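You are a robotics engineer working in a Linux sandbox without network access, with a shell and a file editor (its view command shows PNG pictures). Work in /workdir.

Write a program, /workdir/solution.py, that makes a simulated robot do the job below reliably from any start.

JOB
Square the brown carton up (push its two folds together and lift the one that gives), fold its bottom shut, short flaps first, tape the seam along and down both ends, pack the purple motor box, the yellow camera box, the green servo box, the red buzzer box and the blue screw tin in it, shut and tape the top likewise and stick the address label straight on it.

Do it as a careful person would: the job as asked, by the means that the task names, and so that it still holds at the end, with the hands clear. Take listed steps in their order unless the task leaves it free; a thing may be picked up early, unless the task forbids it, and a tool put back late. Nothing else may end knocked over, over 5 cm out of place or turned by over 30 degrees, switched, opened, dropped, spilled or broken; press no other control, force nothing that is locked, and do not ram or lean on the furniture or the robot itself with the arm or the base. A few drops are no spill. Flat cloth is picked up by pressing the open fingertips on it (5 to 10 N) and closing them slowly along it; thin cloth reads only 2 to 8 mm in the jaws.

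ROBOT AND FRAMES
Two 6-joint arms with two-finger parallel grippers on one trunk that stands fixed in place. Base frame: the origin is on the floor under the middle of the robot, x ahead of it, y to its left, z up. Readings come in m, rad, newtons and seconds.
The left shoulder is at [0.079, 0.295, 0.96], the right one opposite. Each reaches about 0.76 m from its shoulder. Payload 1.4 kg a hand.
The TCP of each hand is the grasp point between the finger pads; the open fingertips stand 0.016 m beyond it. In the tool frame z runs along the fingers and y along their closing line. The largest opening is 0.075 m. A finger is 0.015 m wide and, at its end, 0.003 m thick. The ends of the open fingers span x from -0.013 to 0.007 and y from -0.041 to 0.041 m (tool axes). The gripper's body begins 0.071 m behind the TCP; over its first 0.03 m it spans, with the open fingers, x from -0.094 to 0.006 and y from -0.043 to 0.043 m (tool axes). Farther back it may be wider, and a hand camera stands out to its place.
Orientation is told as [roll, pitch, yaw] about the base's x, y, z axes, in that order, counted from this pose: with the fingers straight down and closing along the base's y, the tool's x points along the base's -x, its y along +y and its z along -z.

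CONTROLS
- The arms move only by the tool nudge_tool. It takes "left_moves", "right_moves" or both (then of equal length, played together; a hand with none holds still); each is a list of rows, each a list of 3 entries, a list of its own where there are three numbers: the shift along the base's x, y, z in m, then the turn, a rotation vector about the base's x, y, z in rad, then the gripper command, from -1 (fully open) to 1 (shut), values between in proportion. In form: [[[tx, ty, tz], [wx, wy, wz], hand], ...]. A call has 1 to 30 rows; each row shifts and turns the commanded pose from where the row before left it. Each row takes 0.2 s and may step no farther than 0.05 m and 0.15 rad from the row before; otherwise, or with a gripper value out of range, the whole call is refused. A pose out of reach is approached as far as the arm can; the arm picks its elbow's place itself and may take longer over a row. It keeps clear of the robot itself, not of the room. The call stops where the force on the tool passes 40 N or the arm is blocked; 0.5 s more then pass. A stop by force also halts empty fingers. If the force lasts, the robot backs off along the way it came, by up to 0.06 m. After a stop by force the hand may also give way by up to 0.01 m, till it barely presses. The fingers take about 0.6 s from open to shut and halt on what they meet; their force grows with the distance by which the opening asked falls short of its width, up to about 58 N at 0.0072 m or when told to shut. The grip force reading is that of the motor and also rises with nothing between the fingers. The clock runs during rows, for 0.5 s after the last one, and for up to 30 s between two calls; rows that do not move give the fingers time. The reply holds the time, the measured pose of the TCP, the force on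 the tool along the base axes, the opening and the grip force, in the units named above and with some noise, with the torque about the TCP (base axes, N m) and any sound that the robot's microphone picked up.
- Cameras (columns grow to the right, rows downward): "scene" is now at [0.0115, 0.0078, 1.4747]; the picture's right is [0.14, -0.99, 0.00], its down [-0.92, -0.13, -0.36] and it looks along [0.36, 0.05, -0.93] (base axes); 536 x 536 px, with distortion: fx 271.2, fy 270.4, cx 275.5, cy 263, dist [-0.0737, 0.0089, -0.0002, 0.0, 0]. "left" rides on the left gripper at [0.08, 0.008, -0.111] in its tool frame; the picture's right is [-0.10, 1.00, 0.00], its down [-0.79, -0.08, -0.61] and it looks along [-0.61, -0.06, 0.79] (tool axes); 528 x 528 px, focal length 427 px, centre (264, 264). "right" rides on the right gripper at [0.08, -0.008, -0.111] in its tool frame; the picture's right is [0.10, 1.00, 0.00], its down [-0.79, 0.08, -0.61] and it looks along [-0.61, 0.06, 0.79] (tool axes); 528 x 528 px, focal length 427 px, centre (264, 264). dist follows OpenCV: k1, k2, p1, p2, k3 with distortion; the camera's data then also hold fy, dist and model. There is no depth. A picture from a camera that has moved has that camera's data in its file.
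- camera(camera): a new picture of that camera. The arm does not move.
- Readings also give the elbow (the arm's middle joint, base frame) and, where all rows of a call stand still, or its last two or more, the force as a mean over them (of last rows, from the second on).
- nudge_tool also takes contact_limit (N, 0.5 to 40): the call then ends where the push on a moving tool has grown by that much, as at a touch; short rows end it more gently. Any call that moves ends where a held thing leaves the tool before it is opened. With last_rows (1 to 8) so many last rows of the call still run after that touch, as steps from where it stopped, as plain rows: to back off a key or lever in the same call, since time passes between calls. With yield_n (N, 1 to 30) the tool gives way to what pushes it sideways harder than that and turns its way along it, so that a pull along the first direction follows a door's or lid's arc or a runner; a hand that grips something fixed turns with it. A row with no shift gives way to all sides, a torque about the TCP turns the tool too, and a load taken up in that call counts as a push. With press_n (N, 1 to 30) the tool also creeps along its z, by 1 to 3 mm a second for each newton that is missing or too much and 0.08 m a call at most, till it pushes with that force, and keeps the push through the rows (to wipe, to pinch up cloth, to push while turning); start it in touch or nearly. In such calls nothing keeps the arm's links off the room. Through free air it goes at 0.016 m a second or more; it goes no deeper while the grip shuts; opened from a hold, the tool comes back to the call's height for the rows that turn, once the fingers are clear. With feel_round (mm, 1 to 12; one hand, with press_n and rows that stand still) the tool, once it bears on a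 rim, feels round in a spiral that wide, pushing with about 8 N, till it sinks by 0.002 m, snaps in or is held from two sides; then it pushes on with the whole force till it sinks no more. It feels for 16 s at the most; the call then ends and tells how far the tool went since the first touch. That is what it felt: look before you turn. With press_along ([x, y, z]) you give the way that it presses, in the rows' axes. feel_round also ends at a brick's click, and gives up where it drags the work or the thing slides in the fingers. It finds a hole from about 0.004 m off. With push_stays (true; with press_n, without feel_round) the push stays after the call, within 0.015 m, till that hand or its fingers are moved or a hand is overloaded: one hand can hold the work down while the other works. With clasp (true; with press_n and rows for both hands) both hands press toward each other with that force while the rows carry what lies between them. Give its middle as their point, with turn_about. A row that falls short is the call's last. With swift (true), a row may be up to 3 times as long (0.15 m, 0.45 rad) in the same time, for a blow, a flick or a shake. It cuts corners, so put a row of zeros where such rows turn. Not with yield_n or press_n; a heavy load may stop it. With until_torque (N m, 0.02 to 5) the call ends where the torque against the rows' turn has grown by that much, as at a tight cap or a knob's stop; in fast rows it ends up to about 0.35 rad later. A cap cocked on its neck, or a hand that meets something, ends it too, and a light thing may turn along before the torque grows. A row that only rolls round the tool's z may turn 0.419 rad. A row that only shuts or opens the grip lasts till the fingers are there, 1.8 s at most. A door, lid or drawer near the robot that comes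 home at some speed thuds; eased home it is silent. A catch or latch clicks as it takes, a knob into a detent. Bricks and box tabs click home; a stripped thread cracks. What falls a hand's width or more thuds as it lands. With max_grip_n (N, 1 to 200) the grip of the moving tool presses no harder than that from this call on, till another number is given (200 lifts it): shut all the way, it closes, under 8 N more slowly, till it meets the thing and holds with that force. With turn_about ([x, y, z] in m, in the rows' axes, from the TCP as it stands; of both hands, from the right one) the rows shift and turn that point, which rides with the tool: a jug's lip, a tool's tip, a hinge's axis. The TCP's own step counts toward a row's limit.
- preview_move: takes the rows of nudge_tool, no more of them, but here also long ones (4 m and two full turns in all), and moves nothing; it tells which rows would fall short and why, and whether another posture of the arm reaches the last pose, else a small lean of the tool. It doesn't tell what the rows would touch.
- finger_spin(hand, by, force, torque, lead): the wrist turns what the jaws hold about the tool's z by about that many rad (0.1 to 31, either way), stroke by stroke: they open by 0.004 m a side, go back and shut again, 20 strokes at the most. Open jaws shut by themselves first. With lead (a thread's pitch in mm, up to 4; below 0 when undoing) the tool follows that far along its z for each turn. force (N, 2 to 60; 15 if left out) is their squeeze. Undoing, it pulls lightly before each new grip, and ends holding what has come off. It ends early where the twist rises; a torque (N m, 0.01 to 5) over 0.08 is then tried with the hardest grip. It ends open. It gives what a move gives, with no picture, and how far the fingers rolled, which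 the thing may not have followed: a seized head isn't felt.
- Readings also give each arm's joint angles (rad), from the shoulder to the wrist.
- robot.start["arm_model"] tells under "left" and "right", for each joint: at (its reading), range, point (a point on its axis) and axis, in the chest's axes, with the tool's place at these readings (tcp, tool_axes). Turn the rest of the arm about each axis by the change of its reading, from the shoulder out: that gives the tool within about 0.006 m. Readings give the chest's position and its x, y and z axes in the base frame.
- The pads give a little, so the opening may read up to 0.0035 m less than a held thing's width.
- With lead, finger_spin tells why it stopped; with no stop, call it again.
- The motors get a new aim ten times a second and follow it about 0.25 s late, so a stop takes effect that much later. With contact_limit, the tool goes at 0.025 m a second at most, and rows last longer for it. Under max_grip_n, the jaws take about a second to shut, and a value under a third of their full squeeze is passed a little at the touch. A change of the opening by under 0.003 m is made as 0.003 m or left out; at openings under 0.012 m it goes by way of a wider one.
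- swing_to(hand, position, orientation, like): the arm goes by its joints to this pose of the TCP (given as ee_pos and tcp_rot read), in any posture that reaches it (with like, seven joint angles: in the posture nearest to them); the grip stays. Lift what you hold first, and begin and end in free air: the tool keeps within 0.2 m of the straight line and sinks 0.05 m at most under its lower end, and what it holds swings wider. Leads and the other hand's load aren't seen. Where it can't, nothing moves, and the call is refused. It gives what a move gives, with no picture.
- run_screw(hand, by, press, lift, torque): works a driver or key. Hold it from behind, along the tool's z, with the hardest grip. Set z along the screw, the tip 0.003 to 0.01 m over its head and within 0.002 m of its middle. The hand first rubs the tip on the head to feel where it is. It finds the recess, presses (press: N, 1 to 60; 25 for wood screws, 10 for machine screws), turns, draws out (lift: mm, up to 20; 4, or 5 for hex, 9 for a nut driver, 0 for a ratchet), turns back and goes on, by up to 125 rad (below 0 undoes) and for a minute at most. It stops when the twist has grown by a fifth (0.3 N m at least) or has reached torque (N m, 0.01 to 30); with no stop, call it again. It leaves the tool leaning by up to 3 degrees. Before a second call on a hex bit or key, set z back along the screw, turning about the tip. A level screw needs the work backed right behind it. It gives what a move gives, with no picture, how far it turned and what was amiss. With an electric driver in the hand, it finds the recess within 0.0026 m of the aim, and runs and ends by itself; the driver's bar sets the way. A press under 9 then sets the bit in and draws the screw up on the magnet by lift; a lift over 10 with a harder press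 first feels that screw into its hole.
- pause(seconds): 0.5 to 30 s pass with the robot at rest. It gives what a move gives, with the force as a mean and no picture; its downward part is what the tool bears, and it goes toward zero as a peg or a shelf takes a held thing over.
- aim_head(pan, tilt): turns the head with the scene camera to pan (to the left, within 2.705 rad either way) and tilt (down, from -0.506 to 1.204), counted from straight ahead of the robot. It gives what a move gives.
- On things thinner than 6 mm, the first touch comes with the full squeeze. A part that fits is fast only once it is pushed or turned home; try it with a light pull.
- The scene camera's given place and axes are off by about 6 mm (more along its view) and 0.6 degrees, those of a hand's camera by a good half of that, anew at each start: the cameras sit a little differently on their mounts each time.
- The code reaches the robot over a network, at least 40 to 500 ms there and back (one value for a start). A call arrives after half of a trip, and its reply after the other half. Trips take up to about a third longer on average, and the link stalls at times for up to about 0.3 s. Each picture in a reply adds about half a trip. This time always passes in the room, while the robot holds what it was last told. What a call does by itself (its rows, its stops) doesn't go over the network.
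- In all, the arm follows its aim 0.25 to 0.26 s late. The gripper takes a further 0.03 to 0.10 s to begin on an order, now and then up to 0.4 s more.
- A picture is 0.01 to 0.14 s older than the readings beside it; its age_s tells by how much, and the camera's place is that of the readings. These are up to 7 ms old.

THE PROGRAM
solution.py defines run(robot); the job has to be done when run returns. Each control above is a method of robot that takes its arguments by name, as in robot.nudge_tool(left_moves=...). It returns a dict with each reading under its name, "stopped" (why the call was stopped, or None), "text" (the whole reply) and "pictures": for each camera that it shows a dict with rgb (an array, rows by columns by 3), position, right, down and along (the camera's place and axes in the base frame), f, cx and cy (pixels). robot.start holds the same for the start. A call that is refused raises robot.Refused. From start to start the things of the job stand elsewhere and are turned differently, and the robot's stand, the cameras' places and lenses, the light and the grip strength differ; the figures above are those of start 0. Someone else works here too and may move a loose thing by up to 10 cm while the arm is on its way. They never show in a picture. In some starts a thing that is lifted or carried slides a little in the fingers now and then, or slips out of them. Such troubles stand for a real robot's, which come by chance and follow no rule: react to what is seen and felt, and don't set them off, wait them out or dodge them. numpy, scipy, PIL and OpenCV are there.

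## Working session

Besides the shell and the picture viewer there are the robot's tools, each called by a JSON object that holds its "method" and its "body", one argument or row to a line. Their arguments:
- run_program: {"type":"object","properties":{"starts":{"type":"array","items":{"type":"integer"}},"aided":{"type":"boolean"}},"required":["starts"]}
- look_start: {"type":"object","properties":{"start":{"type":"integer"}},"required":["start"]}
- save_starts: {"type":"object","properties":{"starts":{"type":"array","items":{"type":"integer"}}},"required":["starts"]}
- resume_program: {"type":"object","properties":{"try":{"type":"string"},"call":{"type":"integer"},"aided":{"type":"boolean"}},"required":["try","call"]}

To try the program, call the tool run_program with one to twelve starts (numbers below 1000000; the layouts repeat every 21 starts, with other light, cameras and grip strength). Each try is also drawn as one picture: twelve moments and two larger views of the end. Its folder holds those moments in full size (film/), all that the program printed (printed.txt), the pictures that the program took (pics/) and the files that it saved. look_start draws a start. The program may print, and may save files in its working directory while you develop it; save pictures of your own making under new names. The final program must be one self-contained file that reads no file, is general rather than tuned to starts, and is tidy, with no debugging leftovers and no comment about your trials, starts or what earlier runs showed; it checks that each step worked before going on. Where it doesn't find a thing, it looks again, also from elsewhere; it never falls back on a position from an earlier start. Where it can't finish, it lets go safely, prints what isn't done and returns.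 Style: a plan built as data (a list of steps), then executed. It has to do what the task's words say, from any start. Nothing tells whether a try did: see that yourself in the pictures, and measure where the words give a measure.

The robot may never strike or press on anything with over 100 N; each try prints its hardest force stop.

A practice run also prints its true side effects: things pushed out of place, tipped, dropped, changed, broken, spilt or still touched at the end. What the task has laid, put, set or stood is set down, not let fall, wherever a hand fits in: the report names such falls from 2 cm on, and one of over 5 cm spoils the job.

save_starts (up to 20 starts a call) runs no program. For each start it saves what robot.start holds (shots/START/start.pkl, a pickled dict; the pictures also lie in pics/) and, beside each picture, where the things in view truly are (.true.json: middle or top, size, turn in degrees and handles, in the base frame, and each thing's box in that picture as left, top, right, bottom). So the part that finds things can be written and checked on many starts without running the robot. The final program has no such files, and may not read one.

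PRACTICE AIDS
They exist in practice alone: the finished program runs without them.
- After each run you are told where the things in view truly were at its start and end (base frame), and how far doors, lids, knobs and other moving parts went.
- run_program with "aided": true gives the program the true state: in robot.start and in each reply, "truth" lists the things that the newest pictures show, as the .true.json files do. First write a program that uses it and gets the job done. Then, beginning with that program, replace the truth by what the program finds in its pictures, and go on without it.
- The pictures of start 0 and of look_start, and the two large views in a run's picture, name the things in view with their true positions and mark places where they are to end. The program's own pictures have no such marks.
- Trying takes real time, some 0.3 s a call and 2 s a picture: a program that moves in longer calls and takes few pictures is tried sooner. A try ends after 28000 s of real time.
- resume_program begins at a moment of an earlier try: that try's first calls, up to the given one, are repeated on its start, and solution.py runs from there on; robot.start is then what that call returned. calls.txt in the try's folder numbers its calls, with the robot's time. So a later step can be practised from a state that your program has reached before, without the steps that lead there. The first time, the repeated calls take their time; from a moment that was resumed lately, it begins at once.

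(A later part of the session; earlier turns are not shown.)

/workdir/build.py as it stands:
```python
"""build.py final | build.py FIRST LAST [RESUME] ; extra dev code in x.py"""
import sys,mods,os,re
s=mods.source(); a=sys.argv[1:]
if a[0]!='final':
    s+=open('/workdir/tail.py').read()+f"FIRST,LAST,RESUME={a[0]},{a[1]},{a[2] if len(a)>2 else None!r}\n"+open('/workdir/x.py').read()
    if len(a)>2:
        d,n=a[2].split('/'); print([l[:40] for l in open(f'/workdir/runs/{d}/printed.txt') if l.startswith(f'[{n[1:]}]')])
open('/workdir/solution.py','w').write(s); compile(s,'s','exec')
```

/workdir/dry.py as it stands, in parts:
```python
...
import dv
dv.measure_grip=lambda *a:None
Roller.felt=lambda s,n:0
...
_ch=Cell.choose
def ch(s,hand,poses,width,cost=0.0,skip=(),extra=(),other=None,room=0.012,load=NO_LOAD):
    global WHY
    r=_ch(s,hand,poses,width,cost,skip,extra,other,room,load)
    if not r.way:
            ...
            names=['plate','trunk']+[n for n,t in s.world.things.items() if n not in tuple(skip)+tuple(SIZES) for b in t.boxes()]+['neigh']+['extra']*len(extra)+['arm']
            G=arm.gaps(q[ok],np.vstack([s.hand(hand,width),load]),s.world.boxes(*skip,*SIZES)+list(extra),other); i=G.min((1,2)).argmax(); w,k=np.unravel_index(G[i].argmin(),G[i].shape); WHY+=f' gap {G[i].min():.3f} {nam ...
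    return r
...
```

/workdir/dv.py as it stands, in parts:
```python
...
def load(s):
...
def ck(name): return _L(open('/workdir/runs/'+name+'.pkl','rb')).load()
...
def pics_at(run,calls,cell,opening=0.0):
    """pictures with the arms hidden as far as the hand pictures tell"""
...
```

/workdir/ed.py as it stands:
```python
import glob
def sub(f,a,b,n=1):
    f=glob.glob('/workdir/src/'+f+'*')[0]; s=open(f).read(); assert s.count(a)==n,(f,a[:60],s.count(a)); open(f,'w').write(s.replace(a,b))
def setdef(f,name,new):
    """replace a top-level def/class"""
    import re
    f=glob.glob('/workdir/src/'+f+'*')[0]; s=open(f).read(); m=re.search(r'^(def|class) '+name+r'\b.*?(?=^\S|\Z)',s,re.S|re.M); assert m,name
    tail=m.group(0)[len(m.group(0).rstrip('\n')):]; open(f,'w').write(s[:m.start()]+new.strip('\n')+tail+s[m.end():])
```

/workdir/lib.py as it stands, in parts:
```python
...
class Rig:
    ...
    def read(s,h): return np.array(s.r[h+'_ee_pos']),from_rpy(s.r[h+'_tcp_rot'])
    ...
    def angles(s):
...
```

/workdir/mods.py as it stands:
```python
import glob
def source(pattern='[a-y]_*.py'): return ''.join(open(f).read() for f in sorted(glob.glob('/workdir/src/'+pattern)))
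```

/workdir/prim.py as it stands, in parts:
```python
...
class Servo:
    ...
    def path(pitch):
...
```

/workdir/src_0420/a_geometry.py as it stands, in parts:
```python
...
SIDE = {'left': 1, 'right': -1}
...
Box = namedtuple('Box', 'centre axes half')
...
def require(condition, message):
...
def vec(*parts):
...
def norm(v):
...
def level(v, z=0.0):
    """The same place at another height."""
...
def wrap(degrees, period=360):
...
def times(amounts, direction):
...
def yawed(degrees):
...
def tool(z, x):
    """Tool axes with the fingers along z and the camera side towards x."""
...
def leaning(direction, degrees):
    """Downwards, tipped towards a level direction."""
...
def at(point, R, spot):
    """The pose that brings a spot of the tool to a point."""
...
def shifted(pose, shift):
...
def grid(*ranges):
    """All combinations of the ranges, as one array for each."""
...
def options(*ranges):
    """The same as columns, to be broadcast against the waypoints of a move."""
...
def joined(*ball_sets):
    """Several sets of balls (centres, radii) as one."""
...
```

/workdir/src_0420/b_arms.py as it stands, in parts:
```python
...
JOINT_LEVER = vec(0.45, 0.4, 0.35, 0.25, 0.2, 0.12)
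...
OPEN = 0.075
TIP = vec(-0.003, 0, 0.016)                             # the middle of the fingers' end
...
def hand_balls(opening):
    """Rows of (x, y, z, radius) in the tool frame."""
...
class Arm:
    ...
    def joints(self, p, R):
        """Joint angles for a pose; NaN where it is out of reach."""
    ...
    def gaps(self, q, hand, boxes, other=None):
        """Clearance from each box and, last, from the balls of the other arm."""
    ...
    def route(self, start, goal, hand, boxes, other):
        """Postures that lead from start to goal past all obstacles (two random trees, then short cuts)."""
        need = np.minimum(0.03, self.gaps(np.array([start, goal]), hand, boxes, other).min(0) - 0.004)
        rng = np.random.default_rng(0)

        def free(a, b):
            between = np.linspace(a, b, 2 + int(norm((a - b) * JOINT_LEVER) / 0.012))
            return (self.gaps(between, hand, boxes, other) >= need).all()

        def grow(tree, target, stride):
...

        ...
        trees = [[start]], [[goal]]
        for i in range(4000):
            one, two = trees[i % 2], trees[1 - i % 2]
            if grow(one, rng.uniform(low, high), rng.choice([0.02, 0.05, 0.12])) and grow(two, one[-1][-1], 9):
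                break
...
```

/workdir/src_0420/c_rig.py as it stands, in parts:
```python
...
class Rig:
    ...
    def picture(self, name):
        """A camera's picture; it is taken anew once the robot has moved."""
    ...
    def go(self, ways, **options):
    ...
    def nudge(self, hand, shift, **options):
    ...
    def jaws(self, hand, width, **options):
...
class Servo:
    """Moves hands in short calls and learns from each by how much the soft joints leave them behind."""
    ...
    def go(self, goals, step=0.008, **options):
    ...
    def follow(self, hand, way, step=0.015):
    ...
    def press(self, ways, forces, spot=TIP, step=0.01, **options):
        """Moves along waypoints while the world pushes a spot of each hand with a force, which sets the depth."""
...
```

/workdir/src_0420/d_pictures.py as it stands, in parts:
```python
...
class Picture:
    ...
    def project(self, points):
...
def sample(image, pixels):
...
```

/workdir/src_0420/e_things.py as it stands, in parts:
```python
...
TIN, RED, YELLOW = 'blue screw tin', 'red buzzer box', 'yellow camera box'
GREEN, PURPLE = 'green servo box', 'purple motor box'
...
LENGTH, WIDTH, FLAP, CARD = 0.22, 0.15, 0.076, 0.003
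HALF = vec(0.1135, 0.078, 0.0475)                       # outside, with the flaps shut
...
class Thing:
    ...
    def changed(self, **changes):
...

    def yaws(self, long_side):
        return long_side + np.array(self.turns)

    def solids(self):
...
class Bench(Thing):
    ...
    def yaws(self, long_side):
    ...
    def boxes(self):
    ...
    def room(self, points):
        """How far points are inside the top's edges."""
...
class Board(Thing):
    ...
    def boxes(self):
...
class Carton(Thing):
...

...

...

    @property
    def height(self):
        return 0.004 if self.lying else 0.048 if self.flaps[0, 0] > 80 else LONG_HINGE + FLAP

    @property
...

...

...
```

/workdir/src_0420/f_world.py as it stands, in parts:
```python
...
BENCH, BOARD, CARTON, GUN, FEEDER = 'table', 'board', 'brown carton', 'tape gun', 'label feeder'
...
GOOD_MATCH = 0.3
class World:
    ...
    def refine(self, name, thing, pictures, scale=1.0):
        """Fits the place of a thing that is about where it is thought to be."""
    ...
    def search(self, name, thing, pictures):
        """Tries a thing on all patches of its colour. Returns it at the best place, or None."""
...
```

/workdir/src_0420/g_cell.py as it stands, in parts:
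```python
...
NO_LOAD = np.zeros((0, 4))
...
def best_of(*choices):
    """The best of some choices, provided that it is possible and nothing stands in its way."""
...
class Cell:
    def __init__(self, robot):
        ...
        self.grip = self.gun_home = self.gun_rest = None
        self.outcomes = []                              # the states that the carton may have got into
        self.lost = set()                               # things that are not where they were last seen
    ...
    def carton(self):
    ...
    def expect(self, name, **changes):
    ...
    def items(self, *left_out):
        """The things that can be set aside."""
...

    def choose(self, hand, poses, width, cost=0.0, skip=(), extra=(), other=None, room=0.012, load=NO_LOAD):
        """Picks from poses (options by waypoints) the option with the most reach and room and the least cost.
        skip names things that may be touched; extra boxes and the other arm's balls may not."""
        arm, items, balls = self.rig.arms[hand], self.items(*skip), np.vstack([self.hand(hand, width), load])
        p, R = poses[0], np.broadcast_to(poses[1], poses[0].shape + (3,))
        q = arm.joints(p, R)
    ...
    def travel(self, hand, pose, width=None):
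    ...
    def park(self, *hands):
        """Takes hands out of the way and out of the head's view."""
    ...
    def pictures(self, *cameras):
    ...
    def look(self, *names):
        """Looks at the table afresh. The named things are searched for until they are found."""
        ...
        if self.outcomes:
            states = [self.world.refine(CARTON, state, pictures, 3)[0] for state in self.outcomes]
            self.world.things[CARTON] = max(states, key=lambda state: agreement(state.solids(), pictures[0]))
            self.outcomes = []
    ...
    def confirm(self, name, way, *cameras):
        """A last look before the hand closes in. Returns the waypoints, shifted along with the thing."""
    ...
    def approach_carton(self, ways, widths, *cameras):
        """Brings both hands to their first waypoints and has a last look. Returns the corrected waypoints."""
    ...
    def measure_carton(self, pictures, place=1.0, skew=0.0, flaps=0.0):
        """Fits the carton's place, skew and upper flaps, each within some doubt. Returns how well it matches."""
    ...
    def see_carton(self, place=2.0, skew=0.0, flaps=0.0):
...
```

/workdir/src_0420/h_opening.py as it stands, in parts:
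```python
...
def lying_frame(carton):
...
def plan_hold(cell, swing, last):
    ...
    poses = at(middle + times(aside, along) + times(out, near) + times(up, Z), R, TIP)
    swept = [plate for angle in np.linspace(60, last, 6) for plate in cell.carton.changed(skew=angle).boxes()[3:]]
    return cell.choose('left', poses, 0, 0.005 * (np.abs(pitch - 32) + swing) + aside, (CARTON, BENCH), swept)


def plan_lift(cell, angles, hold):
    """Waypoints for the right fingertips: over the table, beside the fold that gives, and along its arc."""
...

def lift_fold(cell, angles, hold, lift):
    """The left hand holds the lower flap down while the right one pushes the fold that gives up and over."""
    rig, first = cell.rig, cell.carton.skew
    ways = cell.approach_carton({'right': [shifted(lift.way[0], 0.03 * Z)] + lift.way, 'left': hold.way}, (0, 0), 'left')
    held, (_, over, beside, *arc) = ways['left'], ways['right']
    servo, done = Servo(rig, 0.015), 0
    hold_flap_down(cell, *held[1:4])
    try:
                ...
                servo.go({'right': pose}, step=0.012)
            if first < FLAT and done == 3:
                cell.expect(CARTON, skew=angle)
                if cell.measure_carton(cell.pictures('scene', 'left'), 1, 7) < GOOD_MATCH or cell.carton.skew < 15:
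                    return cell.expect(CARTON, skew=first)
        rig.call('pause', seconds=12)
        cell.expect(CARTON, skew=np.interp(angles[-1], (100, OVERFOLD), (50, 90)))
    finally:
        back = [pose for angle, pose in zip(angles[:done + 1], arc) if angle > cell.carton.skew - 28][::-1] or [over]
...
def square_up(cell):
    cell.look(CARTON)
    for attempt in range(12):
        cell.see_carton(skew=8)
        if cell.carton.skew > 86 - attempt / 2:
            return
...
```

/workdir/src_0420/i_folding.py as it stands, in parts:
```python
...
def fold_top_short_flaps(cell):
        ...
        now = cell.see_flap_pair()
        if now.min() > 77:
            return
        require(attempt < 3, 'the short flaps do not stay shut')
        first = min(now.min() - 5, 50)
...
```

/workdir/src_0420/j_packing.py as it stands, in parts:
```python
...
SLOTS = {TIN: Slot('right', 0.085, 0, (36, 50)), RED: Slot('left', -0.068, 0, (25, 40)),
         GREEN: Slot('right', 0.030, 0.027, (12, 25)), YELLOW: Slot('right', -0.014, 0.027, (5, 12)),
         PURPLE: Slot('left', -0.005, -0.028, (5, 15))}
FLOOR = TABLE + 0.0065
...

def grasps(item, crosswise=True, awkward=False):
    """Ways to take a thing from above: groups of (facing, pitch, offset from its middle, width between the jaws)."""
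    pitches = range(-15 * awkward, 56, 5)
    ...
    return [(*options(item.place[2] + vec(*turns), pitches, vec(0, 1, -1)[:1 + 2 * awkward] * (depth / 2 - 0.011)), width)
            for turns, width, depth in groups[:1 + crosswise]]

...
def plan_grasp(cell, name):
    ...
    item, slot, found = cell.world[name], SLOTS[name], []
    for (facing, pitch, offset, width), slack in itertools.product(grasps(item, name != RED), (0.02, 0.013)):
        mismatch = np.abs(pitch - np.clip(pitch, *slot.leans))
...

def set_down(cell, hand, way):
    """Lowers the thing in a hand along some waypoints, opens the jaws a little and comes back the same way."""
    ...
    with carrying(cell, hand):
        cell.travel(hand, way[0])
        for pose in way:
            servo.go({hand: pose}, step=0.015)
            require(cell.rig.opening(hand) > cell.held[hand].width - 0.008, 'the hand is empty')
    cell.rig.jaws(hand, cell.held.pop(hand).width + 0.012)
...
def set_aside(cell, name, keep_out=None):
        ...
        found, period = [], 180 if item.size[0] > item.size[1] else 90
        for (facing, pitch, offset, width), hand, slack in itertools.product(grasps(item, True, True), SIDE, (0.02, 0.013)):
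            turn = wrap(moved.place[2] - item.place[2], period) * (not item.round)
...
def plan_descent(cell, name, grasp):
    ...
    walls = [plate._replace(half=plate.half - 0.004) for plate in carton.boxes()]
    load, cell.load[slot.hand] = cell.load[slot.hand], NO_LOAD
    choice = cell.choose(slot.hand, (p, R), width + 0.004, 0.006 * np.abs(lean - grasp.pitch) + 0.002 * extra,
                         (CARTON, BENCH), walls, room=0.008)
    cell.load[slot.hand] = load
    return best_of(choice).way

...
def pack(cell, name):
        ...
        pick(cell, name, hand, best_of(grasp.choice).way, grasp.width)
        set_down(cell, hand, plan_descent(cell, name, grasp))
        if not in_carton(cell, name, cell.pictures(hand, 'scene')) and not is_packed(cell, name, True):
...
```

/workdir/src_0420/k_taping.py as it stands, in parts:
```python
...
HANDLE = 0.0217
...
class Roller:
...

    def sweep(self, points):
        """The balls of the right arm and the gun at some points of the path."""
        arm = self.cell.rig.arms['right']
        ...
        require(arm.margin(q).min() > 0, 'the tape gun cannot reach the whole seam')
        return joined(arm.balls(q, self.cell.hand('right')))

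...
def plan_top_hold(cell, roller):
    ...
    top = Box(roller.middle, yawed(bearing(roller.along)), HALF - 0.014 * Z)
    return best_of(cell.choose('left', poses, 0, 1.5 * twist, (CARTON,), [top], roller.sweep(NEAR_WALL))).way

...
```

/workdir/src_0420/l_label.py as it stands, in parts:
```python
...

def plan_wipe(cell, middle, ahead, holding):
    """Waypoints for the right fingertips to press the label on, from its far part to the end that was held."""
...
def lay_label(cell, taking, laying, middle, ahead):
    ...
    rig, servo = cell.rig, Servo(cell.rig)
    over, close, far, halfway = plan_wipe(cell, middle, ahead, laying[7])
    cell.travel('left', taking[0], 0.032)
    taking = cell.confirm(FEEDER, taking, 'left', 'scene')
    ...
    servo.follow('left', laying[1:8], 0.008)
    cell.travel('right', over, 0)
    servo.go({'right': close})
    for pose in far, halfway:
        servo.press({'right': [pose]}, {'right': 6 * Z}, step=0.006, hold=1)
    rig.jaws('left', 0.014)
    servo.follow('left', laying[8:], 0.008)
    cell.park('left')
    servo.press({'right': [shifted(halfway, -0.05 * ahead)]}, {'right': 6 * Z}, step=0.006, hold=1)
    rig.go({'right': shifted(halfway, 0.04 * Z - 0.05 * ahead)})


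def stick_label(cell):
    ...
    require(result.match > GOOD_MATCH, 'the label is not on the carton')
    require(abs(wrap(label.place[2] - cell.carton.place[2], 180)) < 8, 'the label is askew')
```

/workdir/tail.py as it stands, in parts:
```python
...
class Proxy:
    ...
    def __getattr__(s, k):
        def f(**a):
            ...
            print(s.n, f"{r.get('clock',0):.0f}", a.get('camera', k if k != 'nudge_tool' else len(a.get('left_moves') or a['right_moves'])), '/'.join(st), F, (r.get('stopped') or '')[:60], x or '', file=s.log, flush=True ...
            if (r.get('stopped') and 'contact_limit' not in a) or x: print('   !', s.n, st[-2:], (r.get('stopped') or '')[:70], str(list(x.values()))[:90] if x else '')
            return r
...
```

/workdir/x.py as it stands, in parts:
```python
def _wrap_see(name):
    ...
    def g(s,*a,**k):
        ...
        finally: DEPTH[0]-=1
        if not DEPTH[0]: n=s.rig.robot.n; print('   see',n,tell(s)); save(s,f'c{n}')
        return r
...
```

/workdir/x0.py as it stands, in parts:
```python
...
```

```bash
cd /workdir && sed -n 362,380p runs/094_start11/log.txt | cut -c1-120; sed -n 480,494p runs/094_start13/log.txt | cut -c1-120; sed -n 672,686p runs/094_start11/log.txt | cut -c1-120; grep -n " 28[0-9] \|^28[0-9] " runs/094_start11/calls.txt | head -12; ls runs/094_start11/film
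```

```text
362 712 11 run_tape:2503/travel:1270 lF[ 5 -1  2] o0.0 505.8,27.8,195.4  
363 713 3 tape_seam:2532/run_tape:2505 lF[ 8 -2  3] o0.0 499.8,30.8,172.0  
364 714 1 tape_seam:2532/run_tape:2507 lF[-10   5   4] o0.0 502.1,28.8,170.1  
365 717 9 tape_seam:2532/run_tape:2508 lF[ 2  0 16] o0.0 500.4,30.6,166.9  
366 718 3 tape_seam:2532/run_tape:2509 rF[1 0 3] o21.8 254.2,117.4,332.2  {'heard': 'rip'}
367 720 4 tape_seam:2532/run_tape:2510 rF[-1 -1 -8] o21.8 259.3,116.6,337.5  
368 721 3 run_tape:2511/round_edge:2422 rF[ 0 -1 -1] o21.8 239.2,124.5,331.7  
369 722 1 run_tape:2511/round_edge:2422 rF[ 1  0 -2] o21.8 232.2,126.6,328.8  
370 723 2 run_tape:2511/round_edge:2422 rF[ 0 -1 -1] o21.8 230.5,126.1,319.1  
371 725 2 tape_seam:2532/run_tape:2512 rF[ 0  0 -1] o21.8 228.5,128.8,307.4  
372 726 2 tape_seam:2532/run_tape:2513 rF[-2  4 -2] o21.8 234.2,125.8,308.0  
373 727 3 tape_seam:2532/run_tape:2514 lF[-2  0 14] o0.0 499.8,32.0,166.6 rF[-5  1 -7] o21.8 236.9,124.8,308.4  {'heard'
374 728 2 tape_seam:2532/run_tape:2516 rF[-5  0 -1] o21.8 238.9,126.0,300.7  
375 730 2 tape_seam:2532/run_tape:2516 rF[-6  1 -1] o21.8 239.3,126.1,291.1  {'heard': 'rip'}
376 731 2 tape_seam:2532/run_tape:2516 rF[-4  1 -1] o21.8 239.2,126.4,280.4  
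377 732 4 tape_seam:2532/run_tape:2518 rF[-3  3 -6] o21.8 260.5,119.6,297.7  {'heard': 'rip, snap'}
378 734 4 tape_seam:2532/run_tape:2518 rF[-4  4 -8] o21.8 279.9,108.7,313.6  
379 736 4 tape_seam:2532/run_tape:2518 rF[-3  4 -6] o21.8 297.8,98.3,323.4  
380 738 4 tape_seam:2532/run_tape:2519 lF[-6  3  9] o0.0 501.7,29.7,168.4 rF[ 1  1 -7] o21.8 271.5,107.0,324.0  
480 770 10 tape_seam:2532/run_tape:2508 lF[ 2  0 17] o0.0 496.8,32.7,169.4  
481 771 3 tape_seam:2532/run_tape:2509 rF[ 0 -2  2] o21.8 250.4,136.2,341.0  
482 773 3 tape_seam:2532/run_tape:2510 rF[-1 -2 -6] o21.8 254.1,136.3,347.4  
483 774 3 run_tape:2511/round_edge:2422 rF[ 0 -1 -2] o21.8 234.7,144.7,340.3  
484 774 1 run_tape:2511/round_edge:2422 rF[ 0 -1 -1] o21.8 228.4,146.1,339.0  
485 776 2 run_tape:2511/round_edge:2422 rF[ 1  0 -1] o21.8 225.9,147.3,327.7  
486 776 2 tape_seam:2532/run_tape:2512 rF[ 1  0 -1] o21.8 224.5,147.5,317.1  
487 777 2 tape_seam:2532/run_tape:2513 rF[-1  4 -4] o21.8 230.1,144.1,317.8  
488 779 3 tape_seam:2532/run_tape:2514 lF[ 1  0 14] o0.0 496.1,33.0,169.0 rF[-5  4 -3] o21.8 232.8,142.6,317.3  {'heard'
489 780 2 tape_seam:2532/run_tape:2516 rF[-5  1  0] o21.8 235.9,143.3,309.0  
490 780 2 tape_seam:2532/run_tape:2516 rF[-6  2  0] o21.8 237.2,143.9,299.5  {'heard': 'rip'}
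491 782 2 tape_seam:2532/run_tape:2516 rF[-6  2 -1] o21.8 237.2,143.6,289.5  
492 783 4 tape_seam:2532/run_tape:2518 rF[-3  3 -8] o21.8 258.0,134.8,306.8  {'heard': 'rip, snap'}
493 784 4 tape_seam:2532/run_tape:2518 rF[-3  2 -9] o21.8 277.6,123.1,322.7  
494 786 4 tape_seam:2532/run_tape:2518 rF[-3  3 -9] o21.8 298.1,110.9,334.8  
672 1304 7 tape_seam:2532/run_tape:2508 lF[ 3 -1 11] o0.0 518.7,21.9,93.3  
673 1305 3 tape_seam:2532/run_tape:2509 rF[2 0 3] o21.8 269.1,110.9,260.3  
674 1307 4 tape_seam:2532/run_tape:2510 rF[ 0 -2 -6] o21.8 273.4,111.6,266.9  
675 1308 3 run_tape:2511/round_edge:2422 rF[ 1 -1 -1] o21.8 252.1,118.4,259.7  
676 1309 2 run_tape:2511/round_edge:2422 rF[ 0 -1 -2] o21.8 246.6,120.3,255.8  
677 1311 2 run_tape:2511/round_edge:2422 rF[ 0  0 -1] o21.8 241.6,121.9,244.7  
678 1312 2 tape_seam:2532/run_tape:2512 rF[ 0  0 -1] o21.8 242.6,121.8,234.8  
679 1313 2 tape_seam:2532/run_tape:2513 rF[-3 -1 -2] o21.8 245.6,120.7,235.0  
680 1315 3 tape_seam:2532/run_tape:2514 lF[-3  0  7] o0.0 517.0,22.6,93.1 rF[-6  3 -5] o21.8 249.8,118.9,235.1  {'heard'
681 1316 2 tape_seam:2532/run_tape:2516 rF[-5  1 -1] o21.8 250.3,119.3,229.0  
682 1317 2 tape_seam:2532/run_tape:2516 rF[-5  2 -1] o21.8 250.6,120.2,217.4  {'heard': 'rip'}
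683 1318 2 tape_seam:2532/run_tape:2516 rF[-6  2 -1] o21.8 250.9,120.3,207.5  
684 1320 4 tape_seam:2532/run_tape:2518 rF[-6  1 -6] o21.8 271.3,113.0,224.3  {'heard': 'rip, snap'}
685 1322 4 tape_seam:2532/run_tape:2518 rF[-5  1 -6] o21.8 291.8,103.7,239.8  
686 1324 4 tape_seam:2532/run_tape:2518 rF[-3  2 -8] o21.8 311.0,94.4,250.1  
280:280 559.5 s nudge_tool
281:281 560.9 s nudge_tool
282:282 562.1 s nudge_tool
283:283 564.9 s nudge_tool
284:284 566.3 s nudge_tool
285:285 567.9 s nudge_tool
286:286 569.4 s nudge_tool
287:287 570.4 s nudge_tool
288:288 574.9 s nudge_tool
289:289 582.8 s nudge_tool
00_0s.png
01_272s.png
02_575s.png
03_770s.png
04_916s.png
05_1018s.png
06_1106s.png
07_1190s.png
08_1241s.png
09_1344s.png
10_1429s.png
11_1454s.png
```

```bash
cd /workdir; grep -n "lay_label\|stick_label" runs/094_start14/log.txt | cut -c1-130 | tail -32; python - <<'E'
import sys; sys.argv=['x']
from dv import *
for r in ('094_start14','094_start11'):
    cell,n,T=ck(r+'/s23'); print({k:v for k,v in T['address label'].items()}); print([k for k in T if 'tape' in k or 'label' in k])
E
```

```text
695:695 1150 1 lay_label:2590/follow:539 lF[ 1 -2  2] o32.0 427.0,479.1,74.7  
696:696 1151 3 lay_label:2590/follow:539 lF[-2 -2  2] o32.0 441.9,463.4,76.0  
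697:697 1152 3 lay_label:2590/follow:539 lF[-1  1  2] o32.0 457.5,455.6,76.9  
698:698 1153 2 lay_label:2590/follow:539 lF[-2 -1  3] o32.0 468.3,449.9,75.7  
699:699 1154 2 lay_label:2590/follow:539 lF[-3 -2  3] o32.0 477.4,444.9,74.8  
700:700 1156 4 stick_label:2617/lay_label:2591 lF[-2  1  3] o0.1 479.4,444.5,81.0  
701:701 1156 2 lay_label:2592/follow:539 lF[ 2  3 -3] o0.1 478.0,447.6,84.8  
702:702 1158 3 lay_label:2592/follow:539 lF[ 2  0 -4] o0.1 470.6,451.6,102.2  
703:703 1159 4 lay_label:2592/follow:539 lF[ 2  1 -4] o0.1 456.8,457.7,127.1  
704:704 1161 4 lay_label:2592/follow:539 lF[ 1 -1 -2] o0.1 445.6,465.2,154.1  
705:705 1162 6 lay_label:2592/follow:539 lF[ 1  0 -3] o0.1 435.6,470.9,195.4  
706:706 1169 28 lay_label:2597/travel:1270 lF[ 2 -1  0] o0.1 418.1,-14.3,185.7  
707:707 1170 3 lay_label:2599/follow:539 lF[0 0 3] o0.1 417.6,-13.7,167.4  
708:708 1171 1 lay_label:2599/follow:539 lF[-2  3  2] o0.1 418.8,-16.3,161.2  
709:709 1172 2 lay_label:2599/follow:539 lF[1 0 3] o0.1 420.2,-16.4,150.5  
710:710 1174 3 lay_label:2599/follow:539 lF[1 0 2] o0.1 411.9,-14.0,134.7  
711:711 1174 2 lay_label:2599/follow:539 lF[1 0 3] o0.1 406.9,-11.4,120.5  
712:712 1175 2 lay_label:2599/follow:539 lF[2 0 2] o0.1 404.9,-10.7,111.1  
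713:713 1176 2 lay_label:2599/follow:539 lF[0 1 4] o0.1 403.8,-10.3,104.5  
714:714 1180 16 lay_label:2600/travel:1270 rF[-8 -3 -1] o0.0 469.5,-40.4,128.0  
715:715 1181 3 stick_label:2617/lay_label:2601 rF[0 0 2] o0.0 469.7,-40.5,108.1  
716:716 1183 4 lay_label:2603/press:543 rF[ 0 -1  5] o0.0 469.8,-40.3,95.6  
717:717 1185 7 lay_label:2603/press:543 rF[ 8 -1  8] o0.0 457.5,-31.3,95.9  
718:718 1186 4 stick_label:2617/lay_label:2604 lF[ 1 -1 -2] o14.1 404.4,-9.9,105.4  
719:719 1187 2 lay_label:2605/follow:539 lF[ 2 -1 -4] o14.1 396.9,-8.7,111.2  
720:720 1188 2 lay_label:2605/follow:539 lF[ 3 -1 -4] o14.1 388.1,-3.1,108.9  
721:721 1189 2 lay_label:2605/follow:539 lF[ 2  0 -5] o14.1 380.0,0.3,111.7  
722:722 1190 2 lay_label:2605/follow:539 lF[ 2  0 -4] o14.1 365.7,6.2,113.7  
723:723 1192 5 lay_label:2605/follow:539 lF[ 4 -1 -4] o14.1 350.6,11.5,152.2  
725:725 1200 12 lay_label:2607/press:543 rF[ 7 -1  8] o0.0 399.3,-3.0,96.3  
726:726 1201 2 stick_label:2617/lay_label:2608 rF[ 1  1 -2] o0.0 397.0,-2.6,132.0  
728:728 0 scene stick_label:2618/look:1341   
{'name': 'address label', 'centre': [0.383, 0.001, 0.836], 'size': [0.076, 0.114, 0.0], 'yaw': -116.0, 'tilt': 0, 'foot_top_z': [0.835, 0.836]}
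['address label', 'label feeder', 'red tape gun']
{'name': 'address label', 'centre': [0.486, 0.048, 0.835], 'size': [0.076, 0.114, 0.0], 'yaw': -113.0, 'tilt': 0, 'foot_top_z': [0.835, 0.835]}
['address label', 'red tape gun', 'label feeder']
```

```bash
cd /workdir && cat > t.py <<'E'
from ed import *
# opening
sub('h','''    swept = [plate for angle in np.linspace(60, last, 6) for plate in cell.carton.changed(skew=angle).boxes()[3:]]
    return cell.choose('left', poses, 0, 0.005 * (np.abs(pitch - 32) + swing) + aside, (CARTON, BENCH), swept)
''','''    swept = [plate for angle in np.linspace(60, last, 6) for plate in cell.carton.changed(skew=angle).boxes()[3:]]
    backed = cell.world[BENCH].room(middle + times(aside, along) + times(out[:, 3:4], near)) > 0.001 - 0.02 * roomy
    cost = 0.005 * (np.abs(pitch - 32) + swing) + aside + np.where(backed, 0, np.inf)
    return cell.choose('left', poses, 0, cost, (CARTON, BENCH), swept)
''')
sub('h','''def lift_fold(cell, angles, hold, lift):''','''def layers_gape(carton, picture):
    """Whether the left hand's picture shows a dark gap over the lower flap."""
    middle, along, near = lying_frame(carton)
    lines = times(np.linspace(-0.1, 0.1, 21), along)[:, None] + times(np.linspace(0.115, 0.06, 40), near)
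    pixels = picture.project(middle + lines + CARD * Z)
    shades = sample(picture.image, pixels)[sample(picture.clear, pixels).min(1) > 0.9, :, 0]
    return len(shades) < 2 or np.median(shades.min(1) / shades.max(1)) < 0.6


def lift_fold(cell, angles, hold, lift):''')
sub('h','''            if first < FLAT and done == 3:
                cell.expect(CARTON, skew=angle)
                if cell.measure_carton(cell.pictures('scene', 'left'), 1, 7) < GOOD_MATCH or cell.carton.skew < 15:
                    return cell.expect(CARTON, skew=first)
        rig.call('pause', seconds=12)
        cell.expect(CARTON, skew=np.interp(angles[-1], (100, OVERFOLD), (50, 90)))
''','''            if before.skew < FLAT and done == 3 and not layers_gape(before, *cell.pictures('left')):
                return
        rig.call('pause', seconds=12)
        cell.expect(CARTON, skew=np.interp(angles[-1], (100, OVERFOLD), (50, 90)))
        cell.outcomes = [cell.carton, before]
''')
sub('h','''    rig, first = cell.rig, cell.carton.skew
    ways = cell.approach_carton({'right': [shifted(lift.way[0], 0.03 * Z)] + lift.way, 'left': hold.way}, (0, 0), 'left')
    held, (_, over, beside, *arc) = ways['left'], ways['right']
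    servo, done = Servo(rig, 0.015), 0
''','''    ways = {'right': [shifted(lift.way[0], 0.03 * Z)] + lift.way, 'left': hold.way}
    (_, over, beside, *arc), held = cell.approach_carton(ways, (0, 0), 'left').values()
    rig, before, servo, done = cell.rig, cell.carton, Servo(cell.rig, 0.015), 0
''')
sub('h','''    cell.look(CARTON)
    for attempt in range(12):
        cell.see_carton(skew=8)''','''    for attempt in range(12):
        cell.look(CARTON)
        cell.see_carton(skew=8)''')
sub('g','''            states = [self.world.refine(CARTON, state, pictures, 3)[0] for state in self.outcomes]
''','''            states, results = zip(*(self.world.refine(CARTON, state, pictures, 3) for state in self.outcomes))
            if results[0].match < 1.5 * GOOD_MATCH:
                states += tuple(filter(None, (self.world.search(CARTON, state, pictures) for state in self.outcomes)))
''')
sub('g',"# the states that the carton may have got into","# states that the carton may be in, the likeliest first")
sub('e','''    @property
    def turns(self):
        return range(0, 360, 180 if self.skew < 10 else 20)
''','''    def yaws(self, long_side):
        return long_side + vec(0, 180) if self.skew < 10 else self.place[2] + np.arange(-80, 81, 20)
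''')
# routes
sub('b','''        """Postures that lead from start to goal past all obstacles (two random trees, then short cuts)."""
        need = np.minimum(0.03, self.gaps(np.array([start, goal]), hand, boxes, other).min(0) - 0.004)
        rng = np.random.default_rng(0)

        def free(a, b):
            between = np.linspace(a, b, 2 + int(norm((a - b) * JOINT_LEVER) / 0.012))
            return (self.gaps(between, hand, boxes, other) >= need).all()
''','''        """Postures that lead from start to goal past all obstacles (two random trees, then short cuts). What is close
        at either end is left behind as steeply as can be."""
        ends, rng, steepness = np.array([start, goal]), np.random.default_rng(0), 0.25
        close = self.gaps(ends, hand, boxes, other) - 0.004

        def free(a, b):
            between = np.linspace(a, b, 2 + int(norm((a - b) * JOINT_LEVER) / 0.012))
            need = close + steepness * norm((between[:, None] - ends) * JOINT_LEVER)[..., None]
            return (self.gaps(between, hand, boxes, other) >= np.minimum(need.min(1), 0.03)).all()
''')
sub('b','''        for i in range(4000):
            one, two = trees[i % 2], trees[1 - i % 2]
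''','''        for i in range(4000):
            one, two, steepness = trees[i % 2], trees[1 - i % 2], max(0.25 - 0.05 * (i // 200), 0)
''')
# packing
sub('j','''         GREEN: Slot('right', 0.030, 0.027, (12, 25)), YELLOW: Slot('right', -0.014, 0.027, (5, 12)),
         PURPLE: Slot('left', -0.005, -0.028, (5, 15))}''','''         GREEN: Slot('right', 0.027, 0.027, (12, 25)), YELLOW: Slot('right', -0.018, 0.027, (5, 12)),
         PURPLE: Slot('left', 0, -0.028, (5, 15))}''')
sub('j','''itertools.product(grasps(item, name != RED), (0.02, 0.013))''','''itertools.product(grasps(item), (0.02, 0.013))''')
sub('j','''def grasps(item, crosswise=True, awkward=False):
    """Ways to take a thing from above: groups of (facing, pitch, offset from its middle, width between the jaws)."""''','''def grasps(item, awkward=False):
    """Ways to take a thing from above: groups of (facing, pitch, offset from its middle, width between the jaws).
    For packing, an oblong thing is taken by its ends, so that it comes to lie across the carton."""''')
sub('j','''groups[:1 + crosswise]]''','''groups[:1 + int(awkward or item.size[0] == item.size[1])]]''')
sub('j','grasps(item, True, True)','grasps(item, True)')
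sub('j','''def set_down(cell, hand, way):''','''def set_down(cell, hand, way, into=None):''')
sub('j','''        cell.travel(hand, way[0])
        for pose in way:
            servo.go({hand: pose}, step=0.015)''','''        cell.travel(hand, way[0])
        way = cell.confirm(into, way, 'scene') if into else way
        for pose in way:
            servo.go({hand: pose}, step=0.015)''')
sub('j','''set_down(cell, hand, plan_descent(cell, name, grasp))''','''set_down(cell, hand, plan_descent(cell, name, grasp), CARTON)''')
sub('j','''    load, cell.load[slot.hand] = cell.load[slot.hand], NO_LOAD
    choice = cell.choose(slot.hand, (p, R), width + 0.004, 0.006 * np.abs(lean - grasp.pitch) + 0.002 * extra,
                         (CARTON, BENCH), walls, room=0.008)
    cell.load[slot.hand] = load
    return best_of(choice).way''','''    cost = 0.006 * np.abs(lean - grasp.pitch) + 0.002 * extra
    return best_of(cell.choose(slot.hand, (p, R), width + 0.004, cost, (CARTON, BENCH), walls, room=0.008)).way''')
sub('g','''other=None, room=0.012, load=NO_LOAD):''','''other=None, room=0.012):''')
sub('g','''        arm, items, balls = self.rig.arms[hand], self.items(*skip), np.vstack([self.hand(hand, width), load])
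''','''        arm, items = self.rig.arms[hand], self.items(*skip)
        balls = hand_balls(self.rig.width[hand] if width is None else width) + vec(0, 0, 0, self.padding)
''')
sub('i','''        if now.min() > 77:
            return
        require(attempt < 3, 'the short flaps do not stay shut')''','''        if now.min() > 83 - 2 * attempt:
            return
        require(attempt < 3, 'the short flaps do not stay shut')''')
# taping
sub('k','''    def sweep(self, points):
        """The balls of the right arm and the gun at some points of the path."""''','''    def sweep(self, points, padding=0.0):
        """The balls of the right arm and the gun at some points of the path."""''')
sub('k','''        return joined(arm.balls(q, self.cell.hand('right')))''','''        return joined(arm.balls(q, np.vstack([hand_balls(HANDLE) + vec(0, 0, 0, padding), self.cell.load['right']])))''')
sub('k','roller.sweep(NEAR_WALL))).way','roller.sweep(NEAR_WALL, 0.035))).way')
# label
setdef('l','plan_wipe','''
def plan_dabs(cell, hand, points, ahead, swings, width=0.0, other=None):
    """A choice of waypoints for the fingertips: over, close to and on each of some points on the carton."""
    across = np.cross(Z, ahead)
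    pitch, swing, turn = options((10, 20, 30, 40), swings, (1, -1))
    R = tool(leaning(yawed(swing) @ across, pitch), times(turn, across))
    poses = at((points[:, None] + times(vec(0.025, 0.007, 0), Z)).reshape(-1, 3), R, TIP + 0.002 * Z)
    top = Box(*cell.carton.pose(), HALF - 0.022 * Z)
    return cell.choose(hand, poses, width, 0.003 * pitch, (CARTON,), [top], other, 0.02)


def dab(cell, hand, way, widths=(0,)):
    """Presses the fingertips on a point, and goes on pressing while the jaws move through some widths."""
    servo = Servo(cell.rig)
    servo.go({hand: way[1] + (0,)}, step=0.02)
    servo.lead[hand] = level(servo.lead[hand])
    servo.press({hand: [way[2] + (width,) for width in widths]}, {hand: 8 * Z}, step=0.006, hold=1)
''')
sub('l','''    over, close, far, halfway = plan_wipe(cell, middle, ahead, laying[7])
''','''    holding = rig.arms['left'].balls(rig.arms['left'].joints(*laying[7]), hand_balls(0.014))
    dabs = best_of(plan_dabs(cell, 'right', middle + times(vec(0.038, 0.005), ahead), ahead, range(0, 360, 30),
                             other=holding)).way
''')
sub('l','''    cell.travel('right', over, 0)
    servo.go({'right': close})
    for pose in far, halfway:
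        servo.press({'right': [pose]}, {'right': 6 * Z}, step=0.006, hold=1)
    rig.jaws('left', 0.014)
    servo.follow('left', laying[8:], 0.008)
    cell.park('left')
    servo.press({'right': [shifted(halfway, -0.05 * ahead)]}, {'right': 6 * Z}, step=0.006, hold=1)
    rig.go({'right': shifted(halfway, 0.04 * Z - 0.05 * ahead)})
''','''    cell.travel('right', dabs[0], 0)
    dab(cell, 'right', dabs[:3])
    rig.go({'right': [dabs[1], dabs[0]]}, step=0.02)
    dab(cell, 'right', dabs[3:])
    rig.jaws('left', 0.014)
    servo.follow('left', laying[8:], 0.008)
    rig.go({'right': [dabs[4], dabs[3]]}, step=0.02)


def rub_label(cell, label):
    """Rubs the label on by spreading the fingertips on it, which does not drag the carton along."""
    middle, R = label.pose()
    points = middle + grid((0.018, -0.018), (0, 0.026, -0.026), [-0.001]).T @ R.T
    choice = best_of(*(plan_dabs(cell, hand, points, R[:, 0], (0, 180), OPEN) for hand in SIDE))
    hand = choice.hand
    cell.travel(hand, choice.way[0], 0)
    for i in range(0, len(choice.way), 3):
        dab(cell, hand, choice.way[i:i + 3], (0, 0, 0.025, 0.05, 0.07))
        cell.rig.go({hand: [choice.way[i + 1], shifted(choice.way[i + 1], 0.005 * Z) + (0,)]}, step=0.02, hold=1)
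    cell.rig.nudge(hand, 0.03 * Z)
''')
sub('l','''    require(abs(wrap(label.place[2] - cell.carton.place[2], 180)) < 8, 'the label is askew')''','''    require(abs(wrap(label.place[2] - cell.carton.place[2], 180)) < 8, 'the label is askew')
    rub_label(cell, label)''')
E
python t.py && grep -n "cell.hand(\|self.hand(" src/*.py | cut -c1-170; cat > t.py <<'E'
from dv import *
import glob,re
for run,call in (('094_start4',59),('094_start4',81),('094_start11',68),('094_start13',217),('094_start14',62)):
    n=max(k for k in (int(re.findall(r'c(\d+)\.pkl',f)[0]) for f in glob.glob(f'runs/{run}/c*.pkl')) if k<call)
    cell=ck(f'{run}/c{n}')[0]; picture=pics_at(run,[call+1],cell)[0]; carton=cell.carton
    middle, along, near = lying_frame(carton)
    lines = times(np.linspace(-0.1, 0.1, 21), along)[:, None] + times(np.linspace(0.115, 0.06, 40), near)
    pixels = picture.project(middle + lines + CARD * Z)
    shades = sample(picture.image, pixels)[sample(picture.clear, pixels).min(1) > 0.9, :, 0]
    print(run,layers_gape(carton,picture),(shades.min(1)/shades.max(1)).round(2))
E
python t.py
```

```text
src/g_cell.py:58:        return self.rig.arms[hand].balls(self.rig.joints(hand), self.hand(hand))
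src/g_cell.py:108:                         self.hand(hand, max(width, rig.width[hand])), self.world.boxes(), self.arm_balls(OTHER[hand]))
src/g_cell.py:120:            balls += arm.balls(arm.joints(p, R)[np.minimum(rows, len(way) - 1)], self.hand(hand, OPEN))
src/g_cell.py:286:    good = good[arm.gaps(q[good], cell.hand(hand, OPEN), cell.world.boxes()).min(1) > 0.035]
src/k_taping.py:131:        hands = arm.joints(*hand_on_gun(p, R, gun_grip(side))), cell.hand('right', 0.05)
094_start4 False [0.81 0.82 0.84 0.84 0.84 0.82]
094_start4 False [0.85 0.86 0.83 0.83 0.82]
094_start11 True [0.08 0.04 0.09 0.21 0.11 0.16]
094_start13 True [0.04 0.03 0.05 0.06 0.11 0.07]
094_start14 True [0.01 0.05 0.05 0.06 0.1 ]
```

```bash
cd /workdir && python - <<'E'
from ed import *
sub('h','shades.max(1)) < 0.6','shades.max(1)) < 0.5')
s=open('dry.py').read()
s=s.replace("room=0.012,load=NO_LOAD):","room=0.012):").replace("other,room,load)","other,room)").replace("np.vstack([s.hand(hand,width),load])","hand_balls(s.rig.width[hand] if width is None else width)")
s=s.replace("dv.measure_grip=lambda *a:None","dv.measure_grip=lambda *a:None; dv.layers_gape=lambda *a:True")
open('dry.py','w').write(s)
E
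(python dry.py 0 1 2 3 4 5 6 7 8 9 10 > v/d1.txt 2>&1 &  python dry.py 11 12 13 14 15 16 17 18 19 20 > v/d2.txt 2>&1; wait); cat v/d1.txt v/d2.txt | cut -c1-420
```

```text
0 1084s/31s [1] aside blue 0.05, aside green 0.14, push 0.48,0.05,88 [2] aside yellow 0.13 [13] aside red 0.04
1 1008s/22s [1] aside blue 0.06, push 0.52,0.06,90
2 1062s/24s [1] aside yellow 0.10, aside yellow 0.30, aside blue 0.02, push 0.48,0.05,91
3 1028s/20s [1] aside yellow 0.13, aside green 0.09, push 0.53,0.02,90
4 987s/20s [1] aside blue 0.03, slide 0.48,0.12,90 [15] aside yellow 0.06
5 1071s/19s [1] aside blue 0.06, aside blue 0.29, STUCK green 0.00, aside yellow 0.05, push 0.54,0.04,93 [6] aside green 0.19
6 1037s/21s [1] aside blue 0.05, aside green 0.01, push 0.51,0.05,89
7 1033s/22s [1] aside blue 0.25, aside green 0.08, push 0.53,0.06,92 [16] pack:l m0.09
8 1036s/26s [1] aside yellow 0.07, aside blue 0.09, push 0.47,-0.02,90
9 1085s/28s [1] aside blue 0.08, aside green 0.12, aside yellow 0.05, push 0.48,0.09,86 [5] aside blue 0.05
10 1039s/27s [1] aside green 0.09, aside yellow 0.05, push 0.50,-0.03,93
11 933s/18s [1] plan_opening:r m0.06
12 1080s/26s [1] aside yellow 0.16, aside blue 0.06, aside green 0.06, aside purple 0.08, push 0.50,-0.00,103
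13 1125s/26s [1] aside blue 0.19, aside green 0.13, aside yellow 0.16, aside purple 0.05, slide 0.45,0.10,90, push 0.45,0.03,90 [5] aside yellow 0.05
14 1077s/24s [1] aside blue 0.09, aside yellow 0.08, aside purple 0.17, push 0.52,0.08,91 [10] aside green 0.17
15 1037s/24s [1] aside yellow 0.08, aside green 0.29, push 0.45,0.04,89
16 955s/17s [1] aside blue 0.15
17 1037s/22s [1] aside yellow 0.06, aside blue 0.08, push 0.50,0.02,89
18 1058s/26s [1] aside yellow 0.08, aside blue 0.05, aside green 0.03, push 0.46,0.01,90
19 1051s/27s [1] aside blue 0.10, aside yellow 0.12, slide 0.48,-0.00,90, push 0.48,-0.02,90
20 1079s/24s [1] aside yellow 0.06, aside blue 0.03, aside green 0.05, push 0.52,0.01,90 [13] aside red 0.05
```

```bash
cd /workdir && python - <<'E'
s=open('tail.py').read()
s=s.replace("if (r.get('stopped') and 'contact_limit' not in a) or x: print(","if 'other arm' in str(x): print('   J', r['left_joint angles'], r['right_joint angles'], file=s.log)\n            if (r.get('stopped') and 'contact_limit' not in a) or str(list(x.values())).replace('rip','').strip(\"[]', \"): print(")
s=s.replace("print('   see',n,tell(s)); save","print('   see',n,tell(s),file=open('see.txt','a')); save")
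open('tail.py','w').write(s)
E
cp x0.py x.py; python build.py 0 23; rm -rf src_0500; cp -r src src_0500
```

```text
(no output)
```

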